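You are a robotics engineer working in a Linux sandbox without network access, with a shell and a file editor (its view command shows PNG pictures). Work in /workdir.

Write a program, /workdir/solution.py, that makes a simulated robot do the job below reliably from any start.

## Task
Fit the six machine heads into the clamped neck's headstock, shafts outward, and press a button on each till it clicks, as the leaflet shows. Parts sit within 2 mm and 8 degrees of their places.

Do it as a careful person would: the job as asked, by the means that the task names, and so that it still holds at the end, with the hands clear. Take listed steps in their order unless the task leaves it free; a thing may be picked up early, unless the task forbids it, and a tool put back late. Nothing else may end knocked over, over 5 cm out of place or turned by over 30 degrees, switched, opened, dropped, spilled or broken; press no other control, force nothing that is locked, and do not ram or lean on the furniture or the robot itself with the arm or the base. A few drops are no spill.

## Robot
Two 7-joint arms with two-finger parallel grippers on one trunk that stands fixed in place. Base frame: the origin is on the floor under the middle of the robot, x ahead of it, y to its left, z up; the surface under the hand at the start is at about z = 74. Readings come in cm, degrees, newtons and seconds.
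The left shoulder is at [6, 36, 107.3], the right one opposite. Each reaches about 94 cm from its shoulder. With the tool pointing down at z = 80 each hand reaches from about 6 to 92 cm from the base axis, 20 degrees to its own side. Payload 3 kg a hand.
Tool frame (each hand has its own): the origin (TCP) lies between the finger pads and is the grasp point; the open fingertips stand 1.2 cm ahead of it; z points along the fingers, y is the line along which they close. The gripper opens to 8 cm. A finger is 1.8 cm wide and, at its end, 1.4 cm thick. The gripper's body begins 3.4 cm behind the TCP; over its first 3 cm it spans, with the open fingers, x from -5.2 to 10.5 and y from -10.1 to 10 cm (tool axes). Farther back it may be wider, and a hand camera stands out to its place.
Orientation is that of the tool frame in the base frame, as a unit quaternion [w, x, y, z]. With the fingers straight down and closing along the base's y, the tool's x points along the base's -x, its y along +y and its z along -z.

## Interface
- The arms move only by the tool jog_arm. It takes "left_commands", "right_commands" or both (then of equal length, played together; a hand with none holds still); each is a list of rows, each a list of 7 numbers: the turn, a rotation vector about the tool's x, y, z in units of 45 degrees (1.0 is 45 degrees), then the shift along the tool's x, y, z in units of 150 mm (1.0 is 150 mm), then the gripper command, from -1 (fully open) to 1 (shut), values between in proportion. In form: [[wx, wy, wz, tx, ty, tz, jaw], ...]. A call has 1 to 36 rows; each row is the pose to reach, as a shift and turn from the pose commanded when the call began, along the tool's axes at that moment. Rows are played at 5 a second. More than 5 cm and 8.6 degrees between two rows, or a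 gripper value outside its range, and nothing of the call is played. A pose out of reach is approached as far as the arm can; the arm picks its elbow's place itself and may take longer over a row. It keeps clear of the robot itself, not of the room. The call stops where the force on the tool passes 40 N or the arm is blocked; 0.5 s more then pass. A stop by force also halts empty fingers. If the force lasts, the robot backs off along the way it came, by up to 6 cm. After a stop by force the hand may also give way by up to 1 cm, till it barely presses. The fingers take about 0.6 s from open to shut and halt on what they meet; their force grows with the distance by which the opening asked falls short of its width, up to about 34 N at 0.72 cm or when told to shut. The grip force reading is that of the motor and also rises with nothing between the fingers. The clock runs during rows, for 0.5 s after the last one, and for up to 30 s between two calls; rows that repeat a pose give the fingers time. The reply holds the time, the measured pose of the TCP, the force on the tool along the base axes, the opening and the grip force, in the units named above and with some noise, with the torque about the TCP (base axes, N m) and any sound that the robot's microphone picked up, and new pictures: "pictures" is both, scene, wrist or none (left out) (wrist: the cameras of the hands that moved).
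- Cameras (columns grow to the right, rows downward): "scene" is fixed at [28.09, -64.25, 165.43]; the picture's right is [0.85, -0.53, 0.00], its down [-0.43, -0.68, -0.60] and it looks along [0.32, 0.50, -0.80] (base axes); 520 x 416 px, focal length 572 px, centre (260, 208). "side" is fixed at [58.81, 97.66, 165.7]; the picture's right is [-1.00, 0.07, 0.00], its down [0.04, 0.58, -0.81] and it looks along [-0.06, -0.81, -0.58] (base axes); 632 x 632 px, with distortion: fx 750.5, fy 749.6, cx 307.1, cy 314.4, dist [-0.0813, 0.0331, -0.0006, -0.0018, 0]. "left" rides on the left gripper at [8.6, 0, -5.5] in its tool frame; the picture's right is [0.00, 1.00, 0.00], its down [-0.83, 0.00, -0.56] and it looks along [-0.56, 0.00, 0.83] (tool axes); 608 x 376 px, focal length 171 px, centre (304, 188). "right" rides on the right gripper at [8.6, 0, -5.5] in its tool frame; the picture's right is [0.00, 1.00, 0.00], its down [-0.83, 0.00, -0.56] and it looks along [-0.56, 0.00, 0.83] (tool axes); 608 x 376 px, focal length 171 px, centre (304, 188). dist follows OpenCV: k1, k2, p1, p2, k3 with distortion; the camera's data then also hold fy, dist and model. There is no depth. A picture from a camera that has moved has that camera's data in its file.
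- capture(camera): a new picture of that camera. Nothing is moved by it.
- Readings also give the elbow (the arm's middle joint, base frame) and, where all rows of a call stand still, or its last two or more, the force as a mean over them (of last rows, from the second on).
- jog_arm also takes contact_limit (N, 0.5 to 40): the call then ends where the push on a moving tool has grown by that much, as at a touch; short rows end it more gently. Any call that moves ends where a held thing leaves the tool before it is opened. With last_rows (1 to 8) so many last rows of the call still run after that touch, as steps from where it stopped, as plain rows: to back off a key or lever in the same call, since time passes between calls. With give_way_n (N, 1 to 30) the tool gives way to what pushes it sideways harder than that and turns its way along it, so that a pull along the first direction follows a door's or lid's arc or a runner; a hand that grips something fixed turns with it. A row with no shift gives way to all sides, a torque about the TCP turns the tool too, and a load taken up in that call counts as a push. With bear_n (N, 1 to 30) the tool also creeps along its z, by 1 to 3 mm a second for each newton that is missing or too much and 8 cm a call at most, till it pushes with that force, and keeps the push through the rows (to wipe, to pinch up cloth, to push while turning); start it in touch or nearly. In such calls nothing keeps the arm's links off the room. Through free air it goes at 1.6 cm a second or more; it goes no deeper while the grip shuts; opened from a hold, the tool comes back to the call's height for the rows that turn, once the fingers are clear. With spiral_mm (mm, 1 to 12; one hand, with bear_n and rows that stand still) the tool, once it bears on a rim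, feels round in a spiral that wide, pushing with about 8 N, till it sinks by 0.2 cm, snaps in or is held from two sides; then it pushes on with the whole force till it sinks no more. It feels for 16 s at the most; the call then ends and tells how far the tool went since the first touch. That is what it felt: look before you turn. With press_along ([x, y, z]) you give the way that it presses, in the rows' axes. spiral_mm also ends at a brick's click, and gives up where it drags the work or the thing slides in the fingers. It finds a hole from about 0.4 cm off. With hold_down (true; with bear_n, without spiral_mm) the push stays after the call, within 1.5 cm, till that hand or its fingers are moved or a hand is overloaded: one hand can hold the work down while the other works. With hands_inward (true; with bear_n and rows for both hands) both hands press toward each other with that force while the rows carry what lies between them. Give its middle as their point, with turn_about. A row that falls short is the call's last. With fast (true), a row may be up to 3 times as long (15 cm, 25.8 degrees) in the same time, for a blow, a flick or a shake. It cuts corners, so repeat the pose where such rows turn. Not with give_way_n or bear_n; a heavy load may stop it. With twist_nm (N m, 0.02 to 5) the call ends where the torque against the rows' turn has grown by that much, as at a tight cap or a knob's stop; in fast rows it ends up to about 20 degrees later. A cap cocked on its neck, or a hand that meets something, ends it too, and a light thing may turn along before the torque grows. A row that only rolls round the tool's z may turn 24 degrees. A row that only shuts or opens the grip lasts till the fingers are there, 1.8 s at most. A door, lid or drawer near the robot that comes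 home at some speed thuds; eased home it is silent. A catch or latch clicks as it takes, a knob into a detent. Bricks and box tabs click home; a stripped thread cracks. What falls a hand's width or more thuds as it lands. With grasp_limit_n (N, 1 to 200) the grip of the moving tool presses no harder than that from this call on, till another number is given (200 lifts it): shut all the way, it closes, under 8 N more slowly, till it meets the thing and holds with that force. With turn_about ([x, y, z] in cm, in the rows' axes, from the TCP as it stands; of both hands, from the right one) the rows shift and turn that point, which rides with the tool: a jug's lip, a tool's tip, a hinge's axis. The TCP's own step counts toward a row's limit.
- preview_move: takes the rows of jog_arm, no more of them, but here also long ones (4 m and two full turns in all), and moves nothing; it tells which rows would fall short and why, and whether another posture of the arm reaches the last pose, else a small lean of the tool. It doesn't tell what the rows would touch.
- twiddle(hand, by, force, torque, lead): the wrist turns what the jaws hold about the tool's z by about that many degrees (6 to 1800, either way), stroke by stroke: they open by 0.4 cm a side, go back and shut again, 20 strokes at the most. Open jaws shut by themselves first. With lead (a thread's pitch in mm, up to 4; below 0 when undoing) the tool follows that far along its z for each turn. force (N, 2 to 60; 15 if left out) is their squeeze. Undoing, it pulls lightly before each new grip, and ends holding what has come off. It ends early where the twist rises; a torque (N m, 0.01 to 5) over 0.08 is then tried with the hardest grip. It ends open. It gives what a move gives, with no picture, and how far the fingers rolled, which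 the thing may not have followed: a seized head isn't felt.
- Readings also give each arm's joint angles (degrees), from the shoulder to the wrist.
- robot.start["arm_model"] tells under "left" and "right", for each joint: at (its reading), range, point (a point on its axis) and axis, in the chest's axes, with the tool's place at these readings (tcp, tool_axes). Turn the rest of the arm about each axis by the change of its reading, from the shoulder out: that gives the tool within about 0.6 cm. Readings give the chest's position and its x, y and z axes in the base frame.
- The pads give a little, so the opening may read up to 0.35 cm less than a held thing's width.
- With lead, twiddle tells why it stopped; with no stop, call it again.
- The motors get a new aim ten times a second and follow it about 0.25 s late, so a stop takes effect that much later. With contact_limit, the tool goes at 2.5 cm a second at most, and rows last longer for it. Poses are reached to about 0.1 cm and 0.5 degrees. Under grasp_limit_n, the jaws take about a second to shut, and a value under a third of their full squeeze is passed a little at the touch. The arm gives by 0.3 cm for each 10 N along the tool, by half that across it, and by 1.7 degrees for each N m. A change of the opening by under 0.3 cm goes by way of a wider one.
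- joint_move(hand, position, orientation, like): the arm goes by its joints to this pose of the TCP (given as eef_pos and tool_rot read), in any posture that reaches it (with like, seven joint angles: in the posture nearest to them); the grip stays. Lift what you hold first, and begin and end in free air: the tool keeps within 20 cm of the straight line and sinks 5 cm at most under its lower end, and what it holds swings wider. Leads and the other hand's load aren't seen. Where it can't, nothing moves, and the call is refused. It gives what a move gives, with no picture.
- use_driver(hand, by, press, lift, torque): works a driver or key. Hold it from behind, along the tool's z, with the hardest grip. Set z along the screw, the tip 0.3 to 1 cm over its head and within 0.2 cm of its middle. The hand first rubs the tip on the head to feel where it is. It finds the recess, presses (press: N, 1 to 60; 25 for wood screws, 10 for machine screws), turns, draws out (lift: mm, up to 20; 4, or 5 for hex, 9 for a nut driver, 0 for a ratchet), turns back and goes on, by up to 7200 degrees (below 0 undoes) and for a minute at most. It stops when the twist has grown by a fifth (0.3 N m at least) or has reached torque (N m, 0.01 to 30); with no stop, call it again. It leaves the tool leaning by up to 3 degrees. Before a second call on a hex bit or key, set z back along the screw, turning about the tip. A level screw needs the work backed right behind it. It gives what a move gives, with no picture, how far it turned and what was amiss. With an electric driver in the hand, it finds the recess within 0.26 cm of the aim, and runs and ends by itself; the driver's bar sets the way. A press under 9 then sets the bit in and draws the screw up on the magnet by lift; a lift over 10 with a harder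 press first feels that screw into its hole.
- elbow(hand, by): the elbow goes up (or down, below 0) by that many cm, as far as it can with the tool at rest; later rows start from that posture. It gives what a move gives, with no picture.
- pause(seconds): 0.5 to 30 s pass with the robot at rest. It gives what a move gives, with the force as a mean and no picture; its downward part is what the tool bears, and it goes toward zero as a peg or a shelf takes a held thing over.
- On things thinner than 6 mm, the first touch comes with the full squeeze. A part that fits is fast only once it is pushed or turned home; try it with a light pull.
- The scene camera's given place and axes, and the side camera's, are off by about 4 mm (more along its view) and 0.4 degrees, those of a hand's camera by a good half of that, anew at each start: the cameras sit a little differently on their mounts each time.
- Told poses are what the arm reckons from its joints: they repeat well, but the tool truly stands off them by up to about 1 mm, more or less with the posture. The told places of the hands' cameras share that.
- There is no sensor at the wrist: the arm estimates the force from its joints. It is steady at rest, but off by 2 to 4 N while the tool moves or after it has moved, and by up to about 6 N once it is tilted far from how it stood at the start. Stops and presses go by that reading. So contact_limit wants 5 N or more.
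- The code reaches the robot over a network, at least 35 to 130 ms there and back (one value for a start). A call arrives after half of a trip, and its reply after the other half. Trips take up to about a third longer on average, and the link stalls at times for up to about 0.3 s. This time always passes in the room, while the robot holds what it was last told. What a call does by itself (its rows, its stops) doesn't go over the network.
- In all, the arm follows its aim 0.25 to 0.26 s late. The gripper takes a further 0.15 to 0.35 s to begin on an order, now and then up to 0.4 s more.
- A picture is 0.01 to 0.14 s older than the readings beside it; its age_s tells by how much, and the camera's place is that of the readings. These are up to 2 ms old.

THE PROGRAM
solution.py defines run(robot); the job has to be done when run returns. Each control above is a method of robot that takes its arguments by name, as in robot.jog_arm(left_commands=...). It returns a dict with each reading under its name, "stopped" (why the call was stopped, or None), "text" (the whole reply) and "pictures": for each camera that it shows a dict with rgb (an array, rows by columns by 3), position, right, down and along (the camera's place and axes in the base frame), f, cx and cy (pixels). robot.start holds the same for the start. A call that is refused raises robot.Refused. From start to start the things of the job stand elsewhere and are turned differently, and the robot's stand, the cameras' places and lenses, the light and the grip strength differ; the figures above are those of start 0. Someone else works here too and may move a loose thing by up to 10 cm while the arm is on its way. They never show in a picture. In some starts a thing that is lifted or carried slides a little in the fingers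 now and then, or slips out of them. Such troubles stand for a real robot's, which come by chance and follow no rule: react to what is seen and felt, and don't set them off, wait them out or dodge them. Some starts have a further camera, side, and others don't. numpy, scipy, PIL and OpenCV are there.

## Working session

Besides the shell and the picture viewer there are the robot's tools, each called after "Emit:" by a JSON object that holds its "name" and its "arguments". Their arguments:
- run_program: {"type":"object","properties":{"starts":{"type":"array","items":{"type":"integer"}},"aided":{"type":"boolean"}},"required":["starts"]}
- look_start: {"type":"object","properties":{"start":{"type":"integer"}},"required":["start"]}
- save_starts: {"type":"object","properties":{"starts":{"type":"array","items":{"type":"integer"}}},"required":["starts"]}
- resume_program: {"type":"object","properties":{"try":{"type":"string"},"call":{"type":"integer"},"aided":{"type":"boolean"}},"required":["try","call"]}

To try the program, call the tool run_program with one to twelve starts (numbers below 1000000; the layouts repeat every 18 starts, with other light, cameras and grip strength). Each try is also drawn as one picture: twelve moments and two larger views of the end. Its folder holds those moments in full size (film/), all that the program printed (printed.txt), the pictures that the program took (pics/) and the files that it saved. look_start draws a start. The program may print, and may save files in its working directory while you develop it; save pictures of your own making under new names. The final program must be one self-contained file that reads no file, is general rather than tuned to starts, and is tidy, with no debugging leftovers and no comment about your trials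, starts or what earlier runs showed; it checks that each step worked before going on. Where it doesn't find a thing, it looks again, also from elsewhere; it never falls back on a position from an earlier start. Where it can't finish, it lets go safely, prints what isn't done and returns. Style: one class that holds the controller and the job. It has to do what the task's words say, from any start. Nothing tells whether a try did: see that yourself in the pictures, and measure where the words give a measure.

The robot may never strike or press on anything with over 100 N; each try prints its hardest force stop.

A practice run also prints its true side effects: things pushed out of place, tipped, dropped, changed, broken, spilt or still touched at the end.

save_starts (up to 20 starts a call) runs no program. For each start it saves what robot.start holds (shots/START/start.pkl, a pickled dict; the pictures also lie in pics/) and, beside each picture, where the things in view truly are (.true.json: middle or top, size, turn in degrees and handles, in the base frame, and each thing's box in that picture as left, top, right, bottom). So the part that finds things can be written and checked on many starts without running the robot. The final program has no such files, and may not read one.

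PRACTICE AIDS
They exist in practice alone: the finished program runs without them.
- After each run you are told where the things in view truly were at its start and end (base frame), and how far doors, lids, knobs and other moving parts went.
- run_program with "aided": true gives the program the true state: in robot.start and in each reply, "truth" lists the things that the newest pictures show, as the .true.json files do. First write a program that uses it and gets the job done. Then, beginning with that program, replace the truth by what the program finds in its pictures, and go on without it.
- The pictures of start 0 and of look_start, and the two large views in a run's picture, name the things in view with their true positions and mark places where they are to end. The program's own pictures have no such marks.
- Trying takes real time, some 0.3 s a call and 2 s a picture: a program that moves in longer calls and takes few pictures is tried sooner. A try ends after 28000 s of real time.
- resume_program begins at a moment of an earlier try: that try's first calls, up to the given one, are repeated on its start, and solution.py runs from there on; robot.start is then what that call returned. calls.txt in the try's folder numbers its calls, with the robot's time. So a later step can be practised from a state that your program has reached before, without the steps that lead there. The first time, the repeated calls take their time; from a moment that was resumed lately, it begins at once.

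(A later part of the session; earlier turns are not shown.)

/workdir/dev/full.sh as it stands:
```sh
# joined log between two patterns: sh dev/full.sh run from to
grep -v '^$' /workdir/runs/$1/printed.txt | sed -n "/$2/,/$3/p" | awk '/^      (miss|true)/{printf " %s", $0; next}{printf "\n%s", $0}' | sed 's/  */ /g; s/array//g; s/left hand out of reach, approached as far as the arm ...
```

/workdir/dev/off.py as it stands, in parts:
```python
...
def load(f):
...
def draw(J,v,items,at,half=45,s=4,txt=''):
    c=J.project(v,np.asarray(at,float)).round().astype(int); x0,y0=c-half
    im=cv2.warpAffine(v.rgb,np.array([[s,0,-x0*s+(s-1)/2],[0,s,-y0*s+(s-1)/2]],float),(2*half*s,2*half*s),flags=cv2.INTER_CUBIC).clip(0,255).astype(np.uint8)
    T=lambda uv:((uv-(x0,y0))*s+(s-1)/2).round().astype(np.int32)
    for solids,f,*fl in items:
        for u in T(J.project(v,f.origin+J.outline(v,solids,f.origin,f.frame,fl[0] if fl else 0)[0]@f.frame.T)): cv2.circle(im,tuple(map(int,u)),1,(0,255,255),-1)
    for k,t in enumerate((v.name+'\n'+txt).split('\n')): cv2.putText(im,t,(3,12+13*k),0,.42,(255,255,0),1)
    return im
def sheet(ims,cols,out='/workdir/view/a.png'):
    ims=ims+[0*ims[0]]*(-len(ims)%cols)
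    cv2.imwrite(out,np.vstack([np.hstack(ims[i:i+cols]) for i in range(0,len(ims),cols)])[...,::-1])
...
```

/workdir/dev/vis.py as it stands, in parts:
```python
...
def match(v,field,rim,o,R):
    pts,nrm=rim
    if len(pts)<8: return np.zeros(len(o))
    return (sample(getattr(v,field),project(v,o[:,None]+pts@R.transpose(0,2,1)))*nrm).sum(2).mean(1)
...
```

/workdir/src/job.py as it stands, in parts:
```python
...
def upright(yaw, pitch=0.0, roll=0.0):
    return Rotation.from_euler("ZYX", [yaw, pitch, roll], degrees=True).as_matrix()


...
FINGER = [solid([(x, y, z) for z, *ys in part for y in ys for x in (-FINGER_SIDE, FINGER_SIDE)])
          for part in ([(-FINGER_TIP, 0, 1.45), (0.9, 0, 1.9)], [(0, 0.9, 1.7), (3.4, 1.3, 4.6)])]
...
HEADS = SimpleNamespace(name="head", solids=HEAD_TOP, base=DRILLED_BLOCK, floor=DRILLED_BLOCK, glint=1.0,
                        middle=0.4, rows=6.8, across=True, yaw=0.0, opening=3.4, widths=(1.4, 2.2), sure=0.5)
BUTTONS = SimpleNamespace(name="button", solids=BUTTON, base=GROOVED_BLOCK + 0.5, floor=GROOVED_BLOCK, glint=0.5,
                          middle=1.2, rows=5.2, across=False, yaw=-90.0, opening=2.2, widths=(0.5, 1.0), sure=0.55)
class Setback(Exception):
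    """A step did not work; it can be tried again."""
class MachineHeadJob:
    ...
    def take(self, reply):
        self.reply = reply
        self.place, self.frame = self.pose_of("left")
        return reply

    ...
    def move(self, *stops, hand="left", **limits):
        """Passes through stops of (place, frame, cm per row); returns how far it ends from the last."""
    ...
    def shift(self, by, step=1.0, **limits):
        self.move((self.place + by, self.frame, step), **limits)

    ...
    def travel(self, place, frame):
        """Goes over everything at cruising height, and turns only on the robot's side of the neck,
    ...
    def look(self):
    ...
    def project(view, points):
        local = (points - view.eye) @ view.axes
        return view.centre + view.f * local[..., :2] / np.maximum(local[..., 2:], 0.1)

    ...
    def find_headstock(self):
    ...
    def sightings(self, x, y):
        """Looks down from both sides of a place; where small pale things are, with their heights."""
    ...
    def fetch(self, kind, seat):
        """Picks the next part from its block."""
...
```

View /workdir/view/a.png

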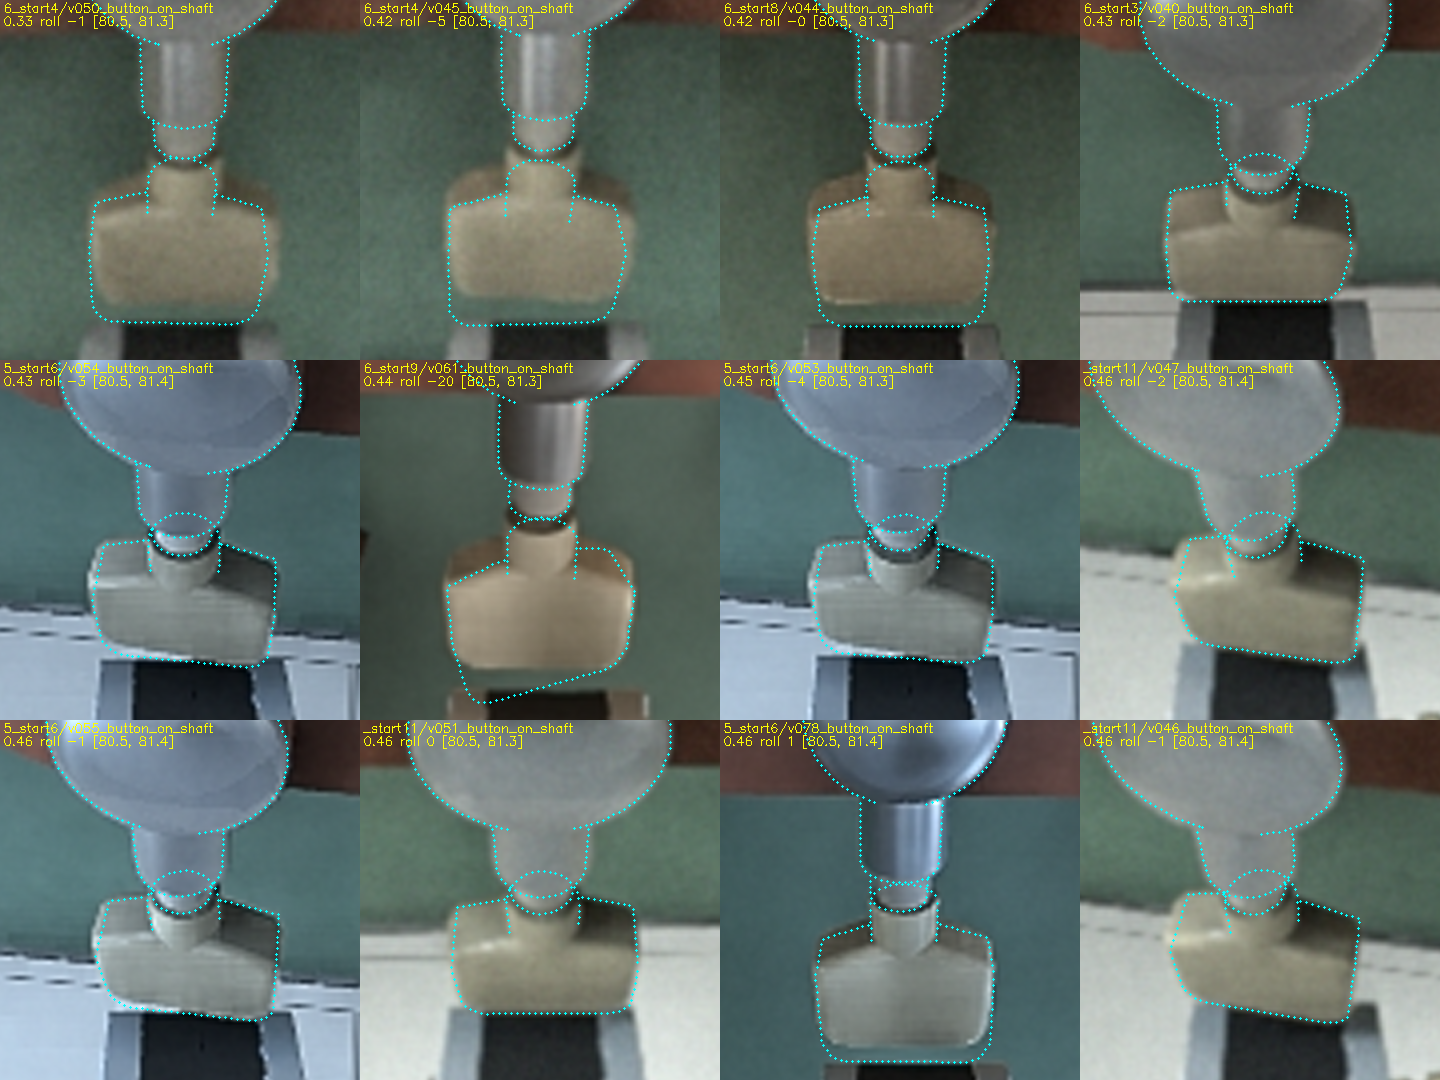

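```bash
cd /workdir && grep -h "FITT head_in_hand" runs/016_*/printed.txt | awk '{print}' | sed 's/  */ /g' | cut -c27-150 | sort -t'[' -k1,1 | awk 'NR<=6'; echo; python3 - <<'EOF'
import re,glob,numpy as np
rows=[]
for f in sorted(glob.glob('/workdir/runs/016_*/printed.txt')):
    for l in open(f):
        m=re.match(r'\s*FITT head_in_hand\S* (\S+) \[(.*?)\] \[(.*?)\] \| est-true \[(.*?)\] yaw (\S+) tilt (\S+)',l)
        if m: rows.append((f[18:25],float(m[1]),np.array(m[2].split(),float),np.array(m[3].split(),float),np.array(m[4].split(),float),m[5],m[6]))
print(len(rows))
A=np.array([np.r_[r[1],r[2],(r[3][0]+90)%180-90,r[4]] for r in rows])
np.set_printoptions(precision=2,suppress=True,linewidth=200)
print(np.percentile(A,[0,5,50,95,100],axis=0))
for r,a in zip(rows,A):
    if abs(a[7])>4 or a[3]<0.1 or abs(a[5])>4: print(r)
# buttons in hand
rows=[]
for f in sorted(glob.glob('/workdir/runs/016_*/printed.txt')):
    L=[l for l in open(f) if 'FIT thread_button' in l]
    for l in L[1::2]:
        m=re.match(r'\s*FIT \S* (\S+) \[(.*?)\] \| est-true \[(.*?)\] yaw (\S+) tilt (\S+) span (\S+)',l)
        rows.append((f[18:25],float(m[1]),np.array(m[2].split(),float),np.array(m[3].split(),float),m[5],m[6]))
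A=np.array([np.r_[r[1],r[2],r[3]] for r in rows])
print(np.percentile(A,[0,5,50,95,100],axis=0))
for r,a in zip(rows,A):
    if abs(a[1])>.2 or abs(a[5])>4 or abs(a[9])>.15 or a[0]<.45: print(r)
EOF
grep -c "contact\|changed by as much" runs/016_*/printed.txt; sh dev/full.sh 016_start5 'STEP fit_button far hole 1' 'part slipped' 250
```

```text
head 0.18 [-0.06 0. -0.8 0. 6.9 4.46] [-187.3 7. -0.1] | est-true [-0.16 -0.14 -1.16] yaw -7 tilt 90 span 3.9
head 0.21 [ 0.03 0. 0.3 0. -0.66 -8. ] [-175.7 -0.6 0.5] | est-true [0.09 0.04 0.04] yaw 3 tilt 90 span 3.9
head 0.24 [ 0.03 0. 0.18 0. -0.25 0.68] [-179.3 -0.3 -0.2] | est-true [ 0.1 0.1 -0.03] yaw 1 tilt 90 span 4.0
head 0.24 [0. 0. 0.36 0. 0.37 2.78] [-177.1 0.3 0.1] | est-true [0.01 0.09 0.16] yaw 2 tilt 90 span 4.0
head 0.25 [-0.07 0. 0.3 0. -1.62 0.26] [-179.3 -1.7 0.3] | est-true [0.17 0.04 0.02] yaw 1 tilt 90 span 3.9
head 0.26 [-0.03 0. 0.38 0. -0.84 -3.93] [-183.5 -0.7 -0.3] | est-true [ 0.04 -0.07 0.11] yaw -3 tilt 90 span 4.0

72
[[  0.18  -0.1    0.    -0.8    0.    -2.04  -8.   -16.1   -0.16  -0.21  -1.16]
 [  0.25  -0.06   0.     0.21   0.    -1.05  -2.38  -6.82  -0.07  -0.08  -0.12]
 [  0.36   0.02   0.     0.31   0.     0.45   0.26   0.25   0.05  -0.01   0.02]
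 [  0.48   0.07   0.     0.38   0.     1.97   4.79   2.19   0.16   0.07   0.14]
 [  0.52   0.1    0.     0.42   0.     6.9    7.81   6.9    0.22   0.12   0.2 ]]
('start13', 0.44, array([0.1 , 0.  , 0.19, 0.  , 1.83, 4.48]), array([-7.1,  1.6, -0. ]), array([ 0.07,  0.02, -0.01]), '1', '91')
('start13', 0.27, array([-0.06,  0.  ,  0.37,  0.  ,  1.14,  7.81]), array([-196.1,    1.1,    0.3]), array([-0.05, -0.21,  0.08]), '-9', '90')
('start14', 0.51, array([0.02, 0.  , 0.26, 0.  , 0.39, 6.9 ]), array([ 6.9,  0.3, -0.2]), array([-0.  , -0.02, -0.02]), '-0', '90')
('start4/', 0.21, array([ 0.03,  0.  ,  0.3 ,  0.  , -0.66, -8.  ]), array([-175.7,   -0.6,    0.5]), array([0.09, 0.04, 0.04]), '3', '90')
('start4/', 0.18, array([-0.06,  0.  , -0.8 ,  0.  ,  6.9 ,  4.46]), array([-187.3,    7. ,   -0.1]), array([-0.16, -0.14, -1.16]), '-7', '90')
('start8/', 0.38, array([-0.1 ,  0.  ,  0.36,  0.  ,  2.23,  7.16]), array([-4.5,  2.1, -0.1]), array([-0.08, -0.01,  0.08]), '1', '90')
('start8/', 0.29, array([ 0.  ,  0.  ,  0.31,  0.  ,  1.81, -7.93]), array([-187.1,    2. ,   -0.3]), array([-0.04,  0.01,  0.05]), '-0', '90')
('start8/', 0.36, array([0.05, 0.  , 0.23, 0.  , 0.61, 5.16]), array([-186.6,    0.4,    0.2]), array([0.06, 0.02, 0.03]), '-1', '90')
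[[ 0.29 -0.39 -0.1   0.    0.   -6.    0.   -0.33 -0.13 -0.15]
 [ 0.43 -0.11 -0.06  0.    0.   -3.25  0.   -0.18 -0.09 -0.1 ]
 [ 0.57  0.02  0.    0.    0.    1.13  0.    0.03  0.    0.  ]
 [ 0.74  0.12  0.09  0.    0.    2.76  0.    0.12  0.12  0.19]
 [ 0.78  0.3   0.2   0.    0.    4.9   5.97  0.36  0.17  0.24]]
('start10', 0.32, array([0.02, 0.05, 0.  , 0.  , 1.88, 0.  ]), array([ 0.06,  0.05, -0.  ]), '90', '2.2')
('start16', 0.46, array([-0.29,  0.03,  0.  ,  0.  ,  1.12,  0.  ]), array([-0.33,  0.09,  0.24]), '90', '2.2')
('start16', 0.43, array([-0.39,  0.05,  0.  ,  0.  ,  4.9 ,  0.  ]), array([-0.33,  0.13,  0.22]), '90', '2.3')
('start4/', 0.62, array([ 0.02, -0.03,  0.  ,  0.  , -2.1 ,  0.  ]), array([-0.16, -0.05,  0.21]), '79', '2.6')
('start4/', 0.29, array([0.3 , 0.2 , 0.  , 0.  , 0.  , 5.97]), array([0.36, 0.05, 0.06]), '99', '4.9')
('start4/', 0.57, array([-0.01,  0.11,  0.  ,  0.  , -3.52,  0.  ]), array([-0.25,  0.07,  0.22]), '79', '2.6')
('start8/', 0.57, array([ 0.12,  0.14,  0.  ,  0.  , -6.  ,  0.  ]), array([0.03, 0.17, 0.15]), '90', '2.2')
('start8/', 0.67, array([ 0.1 ,  0.08,  0.  ,  0.  , -6.  ,  0.  ]), array([0.06, 0.07, 0.19]), '90', '2.2')
('start8/', 0.58, array([ 0.  ,  0.12,  0.  ,  0.  , -4.16,  0.  ]), array([0.02, 0.07, 0.11]), '90', '2.2')
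('start9/', 0.36, array([-0.11, -0.06,  0.  ,  0.  ,  1.22,  0.  ]), array([ 0.1 ,  0.02, -0.01]), '90', '2.4')
('start9/', 0.42, array([-0.12, -0.08,  0.  ,  0.  ,  2.31,  0.  ]), array([-0.06, -0.09, -0.  ]), '89', '2.3')
runs/016_start10/printed.txt:1
runs/016_start13/printed.txt:1
runs/016_start14/printed.txt:1
runs/016_start15/printed.txt:3
runs/016_start16/printed.txt:2
runs/016_start2/printed.txt:1
runs/016_start3/printed.txt:0
runs/016_start4/printed.txt:6
runs/016_start5/printed.txt:1
runs/016_start7/printed.txt:0
runs/016_start8/printed.txt:0
runs/016_start9/printed.txt:2

STEP fit_button far hole 1 call 121
 j122 t204 travel<sightings n24 [63.9 22.12 99.68] [-22.5 0.3 -0.1] F [ 1.4 -0.8 -1.4] op 2.57 
 j123 t206 travel<sightings n6 [ 65.74 25.03 101.1 ] [-0.5 -0.1 0.1] F [0.2 0.9 0.5] op 2.57 miss [-0.07 -0.01 -0.06]
 LOOK v034_sightings call 124
 j125 t208 travel<sightings n8 [ 65.8 15.02 101.15] [-0.5 -0.1 0.1] F [ 1. 0.3 -0.2] op 2.57 miss [ 0.02 -0.02 -0.01]
 LOOK v035_sightings call 126
SIGHT [[61.9, 5.8, 75.4], [67.9, 2.0, 80.8], [73.4, 12.8, 76.4], [74.2, 17.9, 76.6], [74.9, 22.9, 77.0], [78.2, 12.0, 77.0], [79.2, 17.0, 76.8], [80.2, 21.9, 76.9], [85.1, 4.8, 75.4], [84.7, -38.5, 77.2]]
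SURVEY button [([75.1, 24.1, 76.3], -101), ([74.5, 19.1, 76.3], -101), ([73.7, 14.0, 76.3], -101), ([80.4, 23.1, 76.3], -101), ([79.4, 18.1, 76.3], -101), ([78.4, 13.2, 76.3], -101)]
 j127 t213 travel<close_look n21 [67.91 24.08 83.8 ] [-100.6 0.2 -0. ] F [ 1.1 -0.3 0.1] op 2.22 miss [-0.08 0.02 -0.01]
 LOOK v036_close_look call 128
 j129 t215 close_look<fetch n4 [74.84 22.71 81.79] [-100.6 -0.3 -0.4] F [ 0.5 -0.2 1.4] op 2.22 miss [-0.02 -0.03 -0.02]
 LOOK v037_close_look call 130
 FLIP [1.21, 1.04]
 FITT close_look<fetch 0.77 [-0.08 0.06 0. 0. 0. 1.23] [-99.6 0. 0. ] | est-true [ 0.01 -0.01 -0.04] yaw -90 tilt 90 span 2.2
 FIT close_look<fetch 0.80 [-0.02 -0.01 0. 0. 0. -0.89] | est-true [-0. -0.02 -0.04] yaw 90 tilt 90 span 2.2
 j131 t217 settle<grasp n4 [74.94 22.79 79.22] [-100.6 0.1 0.1] F [1.6 0.4 1.4] op 2.22 miss [ 0.01 -0.04 0.01]
 j132 t218 grasp<fetch n6 [75.01 22.82 77.33] [-100.6 0.1 0.1] F [ 1.3 -1.5 1.2] op 2.22 miss [ 0.08 -0.01 0.02]
 j133 t220 set_fingers<grasp n2 [74.99 22.85 77.33] [-100.6 -0. 0.4] F [ 1.4 -0.8 0.9] op 0.75 
 j134 t221 shift<fetch n3 [74.97 22.85 78.79] [-100.6 -0.1 0.3] F [0.7 0.2 0.3] op 0.75 miss [-0.02 0. -0.04]
 j135 t225 travel<thread_button n27 [63.71 4.61 88.21] [-37. -0.1 -1.1] F [ 0.7 -1.6 0.2] op 0.0 stopped in row 18 (left hand): the held thing left the tool; the commanded pose is now the measured one ['heard: thud', 'stopped in row 18 (left hand): t
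far hole 1: the part slipped out of the fingers
```

```bash
cd /workdir && ls runs/016_start5/film | head -20 && python3 - <<'EOF'
import cv2,pickle,glob,numpy as np
fs=sorted(glob.glob('/workdir/runs/016_start5/v*.pkl'))
sel=[f for f in fs if 'sightings' in f][-6:-2]+fs[2:4]
ims=[pickle.load(open(f,'rb'))['rgb'] for f in sel]
im=np.vstack([np.hstack(ims[i:i+2]) for i in (0,2,4)])
cv2.imwrite('view/a.png',im[...,::-1])
EOF
```

```text
00_0s.png
01_24s.png
02_50s.png
03_80s.png
04_103s.png
05_132s.png
06_166s.png
07_215s.png
08_277s.png
09_364s.png
10_457s.png
11_561s.png
```

View /workdir/view/a.png

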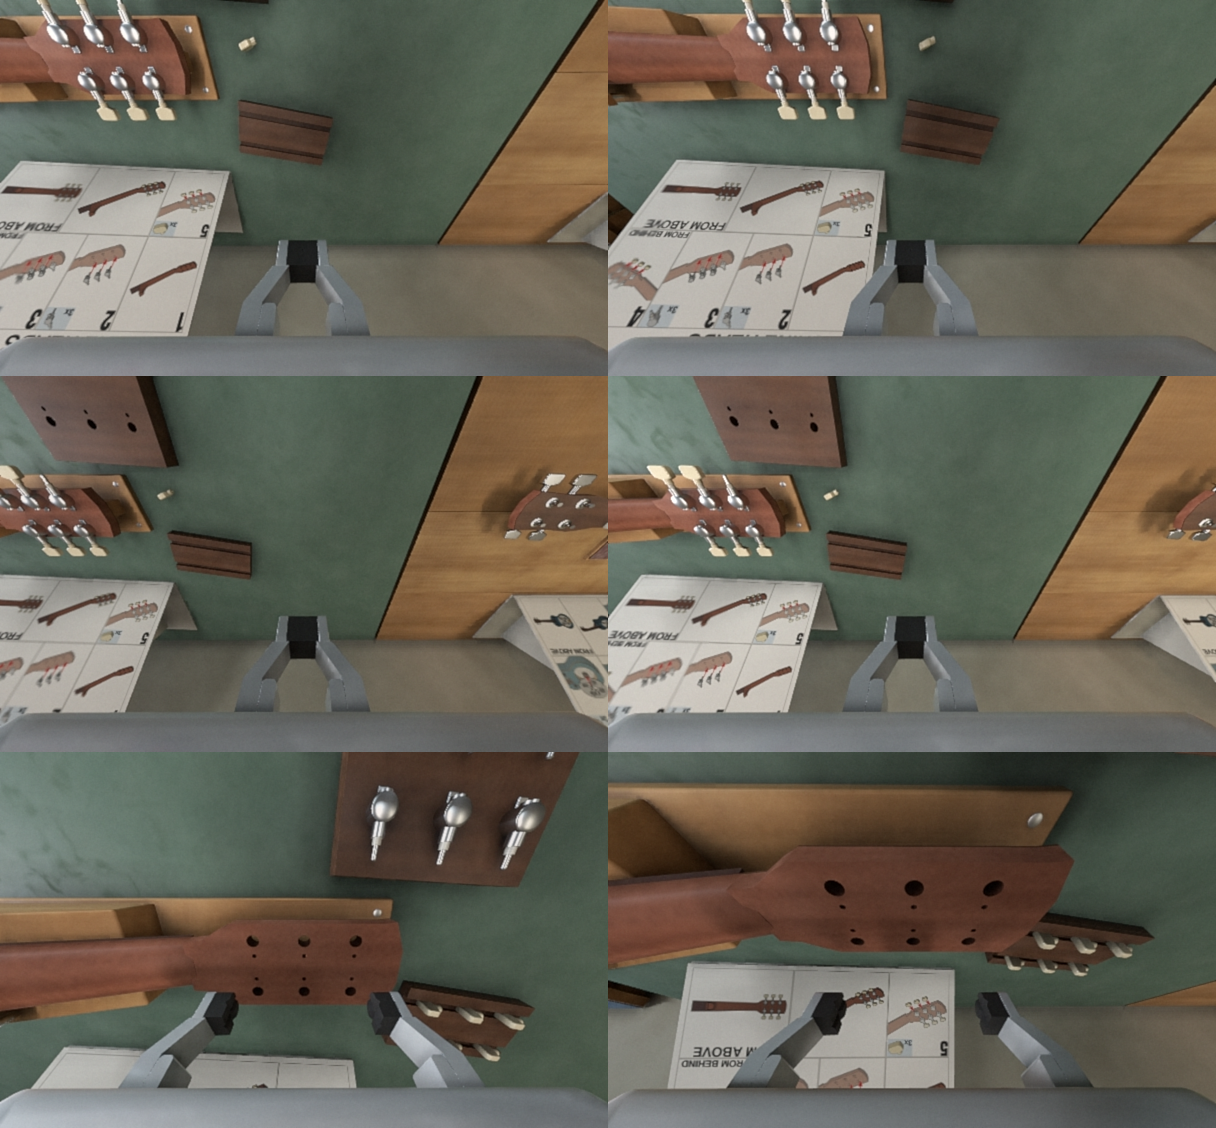

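View /workdir/runs/016_start5/film.png

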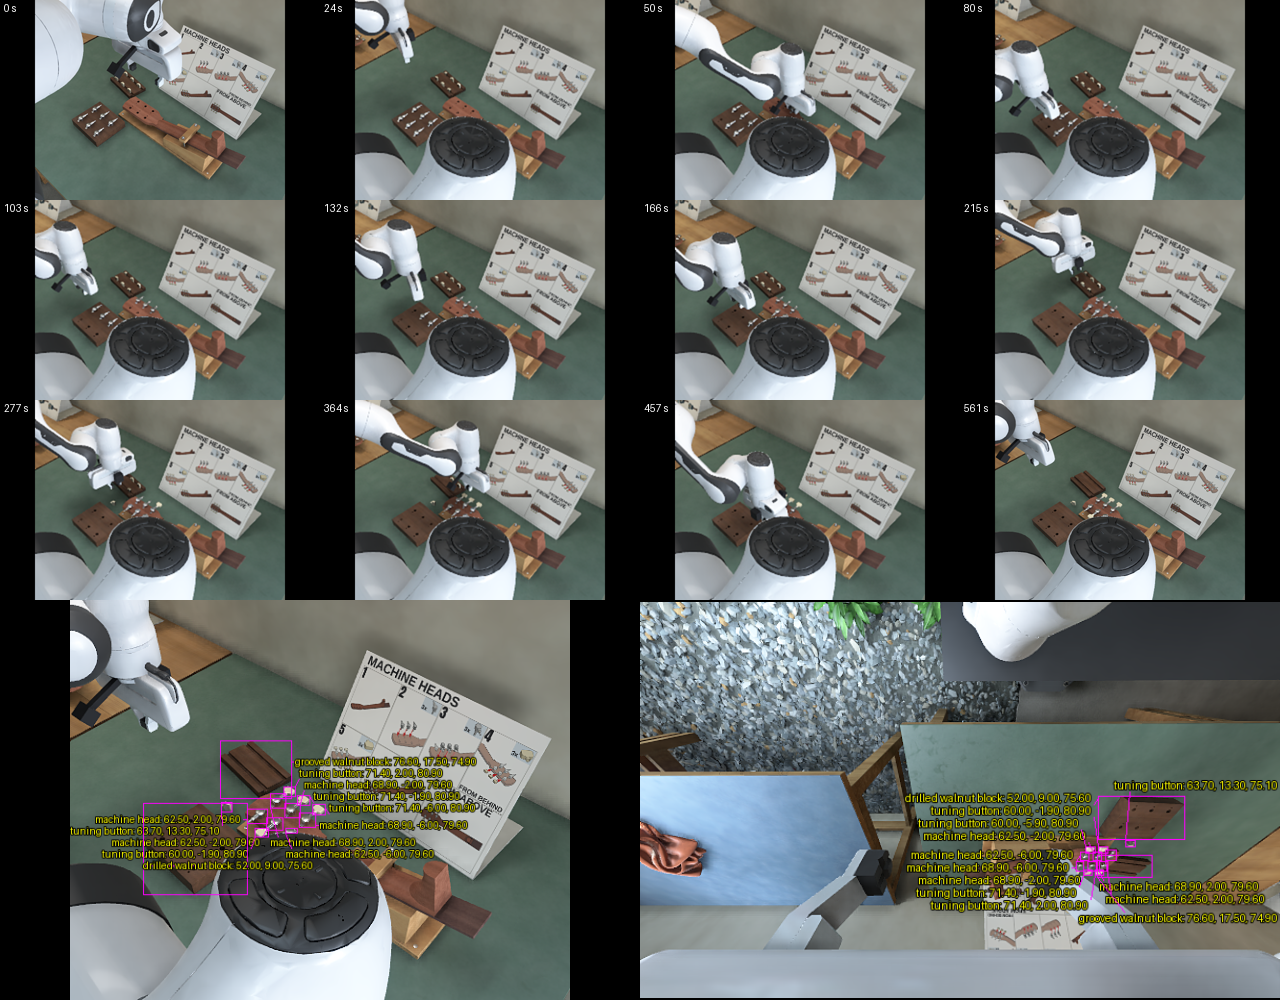

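```bash
cd /workdir && wc -l src/job.py && grep -n "clicked" src/job.py
cd dev && cat > fm.py <<'EOF'
from off import *
# how well does the finger model cover the fingers in the pictures?
fs=[glob.glob(p)[0] for p in ('/workdir/runs/016_start4/v050_*','/workdir/runs/016_start8/v04*thread_button*','/workdir/runs/016_start13/v03*head_in_hand*','/workdir/runs/016_start4/v03*head_in_hand*','/workdir/runs/016_start9/v01*head_in_hand*','/workdir/runs/016_start2/v04*close_look*')]
ims=[]
for f in fs:
    J,v=load(f); items=[]
    im=draw(J,v,[],v.place-0.5*Z,half=60,s=4)
    c=J.project(v,v.place-0.5*Z).round().astype(int)-60
    for side,part in product((1,-1),FINGER):
        px=J.project(v,v.place+((part.points+v.opening/2*Y)*(1,side,1))@v.frame.T)
        cv2.polylines(im,[cv2.convexHull(((px-c)*4+1.5).round().astype(np.int32))],True,(0,255,255),1)
    ims.append(im)
sheet(ims,3)
EOF
python3 fm.py
```

```text
783 src/job.py
100:        self.clicked = False
120:            self.clicked = sound == "snap"
640:        along, self.clicked = seat.frame[:, 0], False
659:                if self.clicked:
719:        """Presses on the button's back, and may drag it sideways; returns whether it has clicked."""
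726:        return self.clicked
```

View /workdir/view/a.png

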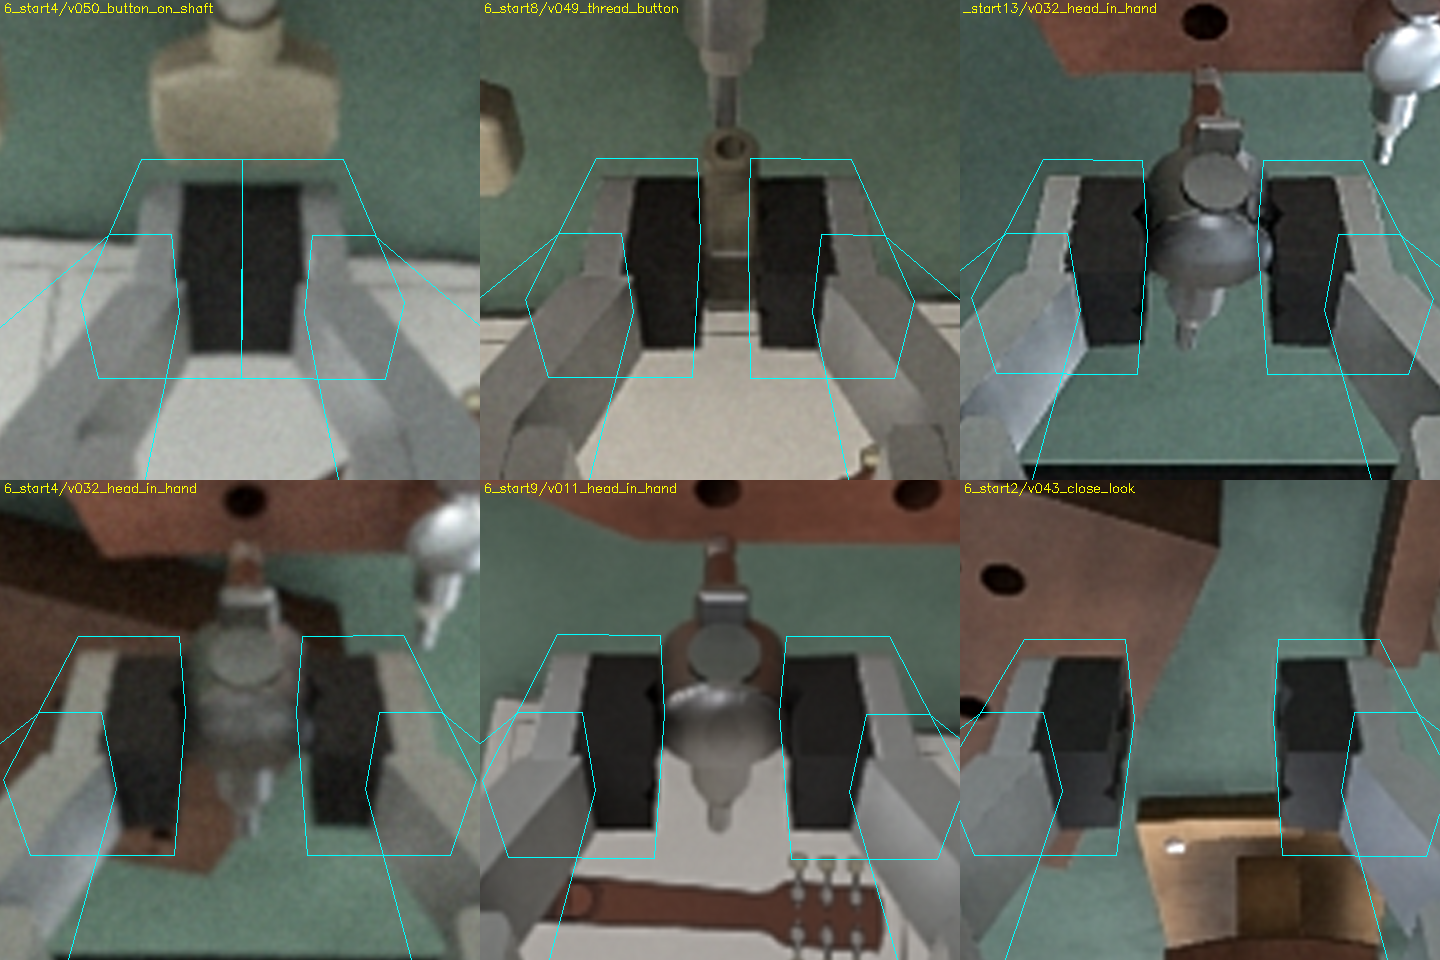

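```bash
cd /workdir/dev && cat > exp2.py <<'EOF'


# ======================= experiment: forced drops =======================
class Exp(Dev):
    drop = False
    rng = None
    def jog(self, rows, hand='left', **limits):
        if self.drop and self.held and len(rows) > 14:
            self.drop = False
            k = int(self.rng.integers(3, len(rows) + 1))
            jaw = 1 - (self.reply['left_opening'] + 1.0) / 4
            cmds = [[*map(float, r), 1.0 if i < k - 3 else jaw] for i, r in enumerate(rows[:k])]
            self.take(self.robot.jog_arm(left_commands=cmds)); self.calls += 1
            print('DROP at', (self.place - self.centre).round(1), 'row', k, 'of', len(rows))
            self.held = None
            self.take(self.robot.pause(seconds=1.5)); self.calls += 1
            raise Setback('forced drop')
        super().jog(rows, hand, **limits)
    def run(self):
        self.rng = np.random.default_rng(int(abs(self.robot.start['pictures']['scene']['position'][0]) * 1000))
        self.move((np.array([15.0, -62.0, 108.0]), upright(0), 4.0), hand="right")
        self.find_headstock()
        known = []
        for kind, fit in ((HEADS, self.insert_head), (BUTTONS, self.thread_button)):
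            for k, seat in enumerate(self.seats):
                self.seat = seat
                try: self.fetch(kind, seat)
                except Setback as e: print('FETCH', e); self.shift(4 * Z); continue
                self.drop = kind is BUTTONS or k % 2 == 0
                try: fit(seat); seat.head = True; continue
                except Setback as e: print(e)
                self.opening = 2.2
                at = (self.place - self.centre) @ self.neck
                self.sightings(min(at[0], 2), max(at[1], -2))
                new = [t for t in self.truth if kind.name in t['name'] and all(norm(np.array(t['centre']) - c) > 0.8 for c in known)
                       and not any(norm((p.origin + kind.middle * p.frame[:, 0] - t['centre'])[:2]) < 1.3 for p in self.stock[kind.name])
                       and not (kind is HEADS and abs(t['centre'][2] - 79.6) < .15 and t['tilt'] == 90)]
                for t in new[:1]:
                    c = np.array(t['centre'], float); known.append(c)
                    rel = (c - self.centre) @ self.neck
                    print('STRAY', kind.name, rel.round(1), t['yaw'], t['tilt'], np.round(np.array(t['foot_top_z']) - self.centre[2], 1), 'view', self.n + 1)
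                    if norm(rel) > 32 or rel[1] < -14: continue
                    frame = self.neck @ upright(180 if rel[0] > 0 else 0)
                    for side in (7, -7):
                        self.travel(np.r_[c[:2], self.centre[2] + 3.5] + frame @ (3, side, 0), frame)
                        self.stray_view()
                if not new: print('STRAY', kind.name, 'not in view')
    def stray_view(self): return self.look()
def run(robot):
    job = Exp(robot)
    try: job.run()
    except Exception: print('CRASH', _tb.format_exc())
    print('\n' * 3000)
EOF
cd /workdir; cat src/job.py dev/hooks.py dev/exp2.py > solution.py; python3 -c "import solution"; rm -rf __pycache__
```

```text
(no output)
```

Emit:
{"name": "run_program", "arguments": {"starts": [1,2,3,7,8,13], "aided": true}}

```text
start 1: the program ran to its end; ended at 292 s after 179 calls; force stops 1, the hardest at 43 N; side effects: mh key0 is still touched; picture: runs/017_start1/film.png
truly, at the start (base frame, cm): machine head middle [49.6, 30.6, 76.6], turned -106.0 degrees; machine head middle [48.1, 25.6, 76.6], turned -106.0 degrees; machine head middle [46.7, 20.6, 76.6], turned -106.0 degrees; machine head middle [56.1, 28.7, 76.6], turned -106.0 degrees; machine head middle [54.6, 23.7, 76.6], turned -106.0 degrees; machine head middle [53.2, 18.7, 76.6], turned -106.0 degrees; tuning button middle [66.4, 30.3, 76.3], turned -100.0 degrees; tuning button middle [65.6, 25.2, 76.3], turned -100.0 degrees; tuning button middle [64.7, 20.1, 76.3], turned -100.0 degrees; tuning button middle [71.6, 29.5, 76.3], turned -100.0 degrees; tuning button middle [70.7, 24.3, 76.3], turned -100.0 degrees; tuning button middle [69.8, 19.2, 76.3], turned -100.0 degrees; leaflet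 middle [93.1, -6.7, 87.3], turned -84.0 degrees; drilled walnut block middle [51.5, 24.6, 75.6], turned -106.0 degrees
truly, at the end (base frame, cm): machine head middle [65.5, 13.1, 76.0], turned 94.0 degrees; machine head middle [48.5, 25.6, 77.6], turned -111.0 degrees; machine head middle [68.9, 3.0, 79.6], turned -89.0 degrees; machine head middle [62.5, 7.0, 79.6], turned 90.0 degrees; machine head middle [62.5, -1.1, 79.6], turned 92.0 degrees; machine head middle [62.1, 7.5, 77.2], turned 175.0 degrees; tuning button middle [63.6, 7.0, 82.6], turned 79.0 degrees; tuning button middle [63.5, 10.3, 81.3], turned -116.0 degrees; tuning button middle [59.6, 15.8, 74.4], turned 12.0 degrees; tuning button middle [71.6, 29.5, 76.3], turned -99.0 degrees; tuning button middle [70.7, 24.3, 76.3], turned -99.0 degrees; tuning button middle [69.9, 19.2, 76.3], turned -99.0 degrees; grooved walnut block middle [68.2, 24.8, 74.9], turned -99.0 degrees; drilled walnut block middle [51.5, 24.6, 75.6], turned -106.0 degrees; leaflet middle [93.1, -6.7, 87.3], turned -84.0 degrees

start 2: the program ran to its end; ended at 390 s after 225 calls; force stops 0; side effects: none; picture: runs/017_start2/film.png
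truly, at the start (base frame, cm): machine head middle [49.6, 14.0, 76.6], turned -115.0 degrees; machine head middle [47.4, 9.3, 76.6], turned -115.0 degrees; machine head middle [45.2, 4.6, 76.6], turned -115.0 degrees; machine head middle [55.7, 11.2, 76.6], turned -115.0 degrees; machine head middle [53.6, 6.5, 76.6], turned -115.0 degrees; machine head middle [51.4, 1.7, 76.6], turned -115.0 degrees; tuning button middle [67.4, 19.1, 76.3], turned -96.0 degrees; tuning button middle [66.9, 13.9, 76.3], turned -96.0 degrees; tuning button middle [66.3, 8.7, 76.3], turned -96.0 degrees; tuning button middle [72.5, 18.6, 76.3], turned -96.0 degrees; tuning button middle [72.0, 13.4, 76.3], turned -96.0 degrees; tuning button middle [71.5, 8.2, 76.3], turned -96.0 degrees
truly, at the end (base frame, cm): machine head middle [49.6, 14.0, 76.6], turned -112.0 degrees; machine head middle [63.9, -12.0, 79.6], turned -90.0 degrees; machine head middle [63.9, -8.0, 79.6], turned -89.0 degrees; machine head middle [57.5, -16.0, 79.6], turned 92.0 degrees; machine head middle [53.3, -4.9, 76.0], turned -51.0 degrees; machine head middle [57.5, -8.0, 79.6], turned 89.0 degrees; tuning button middle [51.3, -36.2, 74.4], turned -5.0 degrees; tuning button middle [58.5, -5.4, 81.3], turned -70.0 degrees; tuning button middle [58.6, -8.0, 82.6], turned -180.0 degrees; tuning button middle [63.0, 19.0, 75.1], turned -74.0 degrees; tuning button middle [66.1, 13.9, 76.2], turned -180.0 degrees; tuning button middle [62.3, 4.5, 74.4], turned 109.0 degrees; drilled walnut block middle [50.6, 7.9, 75.6], turned -115.0 degrees; grooved walnut block middle [69.5, 13.6, 74.9], turned -96.0 degrees; leaflet middle [88.9, -6.4, 87.3], turned -91.0 degrees

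start 3: the program ran to its end; ended at 389 s after 237 calls; force stops 0; side effects: none; picture: runs/017_start3/film.png
truly, at the start (base frame, cm): machine head middle [42.3, 17.3, 76.6], turned -65.0 degrees; machine head middle [44.5, 12.6, 76.6], turned -65.0 degrees; machine head middle [46.7, 7.9, 76.6], turned -65.0 degrees; machine head middle [48.4, 20.2, 76.6], turned -65.0 degrees; machine head middle [50.7, 15.5, 76.6], turned -65.0 degrees; machine head middle [52.9, 10.8, 76.6], turned -65.0 degrees; tuning button middle [64.4, 20.4, 76.3], turned -105.0 degrees; tuning button middle [63.1, 15.4, 76.3], turned -105.0 degrees; tuning button middle [61.8, 10.3, 76.3], turned -105.0 degrees; tuning button middle [69.4, 19.1, 76.3], turned -105.0 degrees; tuning button middle [68.1, 14.0, 76.3], turned -105.0 degrees; tuning button middle [66.8, 9.0, 76.3], turned -105.0 degrees; drilled walnut block middle [47.7, 14.1, 75.6], turned -65.0 degrees; grooved walnut block middle [65.6, 14.7, 74.9], turned -105.0 degrees
truly, at the end (base frame, cm): machine head middle [60.3, -11.5, 75.3], turned -158.0 degrees; machine head middle [68.9, -7.0, 79.6], turned -90.0 degrees; machine head middle [54.7, -0.4, 74.7], turned -46.0 degrees; machine head middle [50.4, -9.2, 74.7], turned -95.0 degrees; machine head middle [62.5, -11.0, 79.6], turned 89.0 degrees; machine head middle [62.5, -3.0, 79.6], turned 89.0 degrees; tuning button middle [58.4, 7.7, 74.4], turned 178.0 degrees; tuning button middle [56.0, -7.1, 75.1], turned -114.0 degrees; tuning button middle [57.3, 12.8, 74.4], turned 24.0 degrees; tuning button middle [55.5, -5.7, 75.1], turned 45.0 degrees; tuning button middle [55.6, 18.1, 74.4], turned 28.0 degrees; tuning button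 middle [68.5, 5.0, 74.4], turned 150.0 degrees; grooved walnut block middle [65.7, 14.7, 74.9], turned -105.0 degrees; drilled walnut block middle [47.7, 14.1, 75.6], turned -65.0 degrees; leaflet middle [94.7, 1.6, 87.3], turned -89.0 degrees

start 7: the program ran to its end; ended at 411 s after 230 calls; force stops 0; side effects: none; picture: runs/017_start7/film.png
truly, at the start (base frame, cm): machine head middle [46.4, 21.3, 76.6], turned -94.0 degrees; machine head middle [46.0, 16.1, 76.6], turned -94.0 degrees; machine head middle [45.6, 10.9, 76.6], turned -94.0 degrees; machine head middle [53.2, 20.8, 76.6], turned -94.0 degrees; machine head middle [52.8, 15.6, 76.6], turned -94.0 degrees; machine head middle [52.4, 10.4, 76.6], turned -94.0 degrees; tuning button middle [66.3, 13.1, 76.3], turned -74.0 degrees; tuning button middle [67.7, 8.1, 76.3], turned -74.0 degrees; tuning button middle [69.1, 3.1, 76.3], turned -74.0 degrees; tuning button middle [71.3, 14.6, 76.3], turned -74.0 degrees; tuning button middle [72.7, 9.6, 76.3], turned -74.0 degrees; tuning button middle [74.1, 4.6, 76.3], turned -74.0 degrees; drilled walnut block middle [49.5, 15.8, 75.6], turned -94.0 degrees; leaflet middle [90.3, -12.6, 87.3], turned -88.0 degrees
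truly, at the end (base frame, cm): machine head middle [56.1, 3.3, 76.0], turned 67.0 degrees; machine head middle [63.9, -7.0, 79.6], turned -90.0 degrees; machine head middle [63.9, -3.0, 79.6], turned -91.0 degrees; machine head middle [57.5, -11.0, 79.6], turned 90.0 degrees; machine head middle [51.1, -8.2, 74.7], turned 25.0 degrees; machine head middle [57.5, -3.0, 79.6], turned 89.0 degrees; tuning button middle [58.3, -7.6, 80.6], turned 74.0 degrees; tuning button middle [62.5, -10.2, 80.6], turned -139.0 degrees; tuning button middle [57.3, 21.1, 75.1], turned 87.0 degrees; tuning button middle [58.4, 7.0, 75.1], turned -41.0 degrees; tuning button middle [49.3, -0.1, 74.4], turned 120.0 degrees; tuning button middle [54.4, -19.9, 74.4], turned -77.0 degrees; drilled walnut block middle [49.5, 15.8, 75.6], turned -94.0 degrees; grooved walnut block middle [70.3, 8.9, 74.9], turned -74.0 degrees; leaflet middle [90.3, -12.6, 87.3], turned -88.0 degrees

start 8: the program ran to its end; ended at 373 s after 220 calls; force stops 0; side effects: none; picture: runs/017_start8/film.png
truly, at the start (base frame, cm): machine head middle [46.3, 20.5, 76.6], turned -84.0 degrees; machine head middle [46.8, 15.3, 76.6], turned -84.0 degrees; machine head middle [47.4, 10.1, 76.6], turned -84.0 degrees; machine head middle [53.0, 21.2, 76.6], turned -84.0 degrees; machine head middle [53.6, 16.1, 76.6], turned -84.0 degrees; machine head middle [54.2, 10.9, 76.6], turned -84.0 degrees; tuning button middle [72.6, 27.3, 76.3], turned -118.0 degrees; tuning button middle [70.2, 22.7, 76.3], turned -118.0 degrees; tuning button middle [67.8, 18.1, 76.3], turned -118.0 degrees; tuning button middle [77.3, 24.9, 76.3], turned -118.0 degrees; tuning button middle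 [74.8, 20.3, 76.3], turned -118.0 degrees; tuning button middle [72.4, 15.7, 76.3], turned -118.0 degrees; drilled walnut block middle [50.3, 15.7, 75.6], turned -84.0 degrees
truly, at the end (base frame, cm): machine head middle [46.3, 20.5, 76.6], turned -84.0 degrees; machine head middle [68.9, -2.0, 79.6], turned -91.0 degrees; machine head middle [68.9, 2.0, 79.6], turned -91.0 degrees; machine head middle [62.5, -6.0, 79.6], turned 90.0 degrees; machine head middle [61.2, 0.3, 75.5], turned -118.0 degrees; machine head middle [62.5, 2.0, 79.6], turned 90.0 degrees; tuning button middle [62.2, 8.1, 74.4], turned -132.0 degrees; tuning button middle [69.9, 29.7, 74.4], turned -52.0 degrees; tuning button middle [63.5, 10.8, 75.1], turned -83.0 degrees; tuning button middle [63.0, 32.7, 74.4], turned -28.0 degrees; tuning button middle [63.5, 20.0, 75.1], turned -118.0 degrees; tuning button middle [48.5, -6.1, 74.4], turned -54.0 degrees; grooved walnut block middle [72.5, 21.5, 74.9], turned -118.0 degrees; drilled walnut block middle [50.3, 15.7, 75.6], turned -84.0 degrees; leaflet middle [96.9, 1.9, 87.3], turned -86.0 degrees

start 13: the program ran to its end; ended at 282 s after 160 calls; force stops 0; side effects: none; picture: runs/017_start13/film.png
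truly, at the start (base frame, cm): machine head middle [44.7, 22.0, 76.6], turned -67.0 degrees; machine head middle [46.8, 17.2, 76.6], turned -67.0 degrees; machine head middle [48.8, 12.4, 76.6], turned -67.0 degrees; machine head middle [51.0, 24.7, 76.6], turned -67.0 degrees; machine head middle [53.0, 19.9, 76.6], turned -67.0 degrees; machine head middle [55.0, 15.1, 76.6], turned -67.0 degrees; tuning button middle [64.0, 20.4, 76.3], turned -73.0 degrees; tuning button middle [65.6, 15.5, 76.3], turned -73.0 degrees; tuning button middle [67.1, 10.5, 76.3], turned -73.0 degrees; tuning button middle [69.0, 21.9, 76.3], turned -73.0 degrees; tuning button middle [70.5, 17.0, 76.3], turned -73.0 degrees; tuning button middle [72.0, 12.0, 76.3], turned -73.0 degrees; drilled walnut block middle [50.0, 18.6, 75.6], turned -67.0 degrees; leaflet middle [85.4, -17.1, 87.3], turned -89.0 degrees
truly, at the end (base frame, cm): machine head middle [64.1, -11.2, 80.6], turned -91.0 degrees; machine head middle [63.9, -7.0, 79.6], turned -90.0 degrees; machine head middle [57.5, -11.0, 79.6], turned 91.0 degrees; machine head middle [51.0, 24.6, 76.6], turned -68.0 degrees; machine head middle [54.7, 3.7, 75.9], turned -128.0 degrees; machine head middle [57.5, -3.0, 79.6], turned 90.0 degrees; tuning button middle [58.6, 15.5, 78.3], turned -146.0 degrees; tuning button middle [70.8, -12.2, 74.4], turned -102.0 degrees; tuning button middle [67.0, 10.5, 76.3], turned -75.0 degrees; tuning button middle [68.9, 21.9, 76.3], turned -74.0 degrees; tuning button middle [70.5, 17.0, 76.3], turned -71.0 degrees; tuning button middle [72.0, 12.0, 76.3], turned -75.0 degrees; leaflet middle [85.4, -17.1, 87.3], turned -89.0 degrees; grooved walnut block middle [68.0, 16.2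, 74.9], turned -73.0 degrees; drilled walnut block middle [50.0, 18.6, 75.6], turned -67.0 degrees
```

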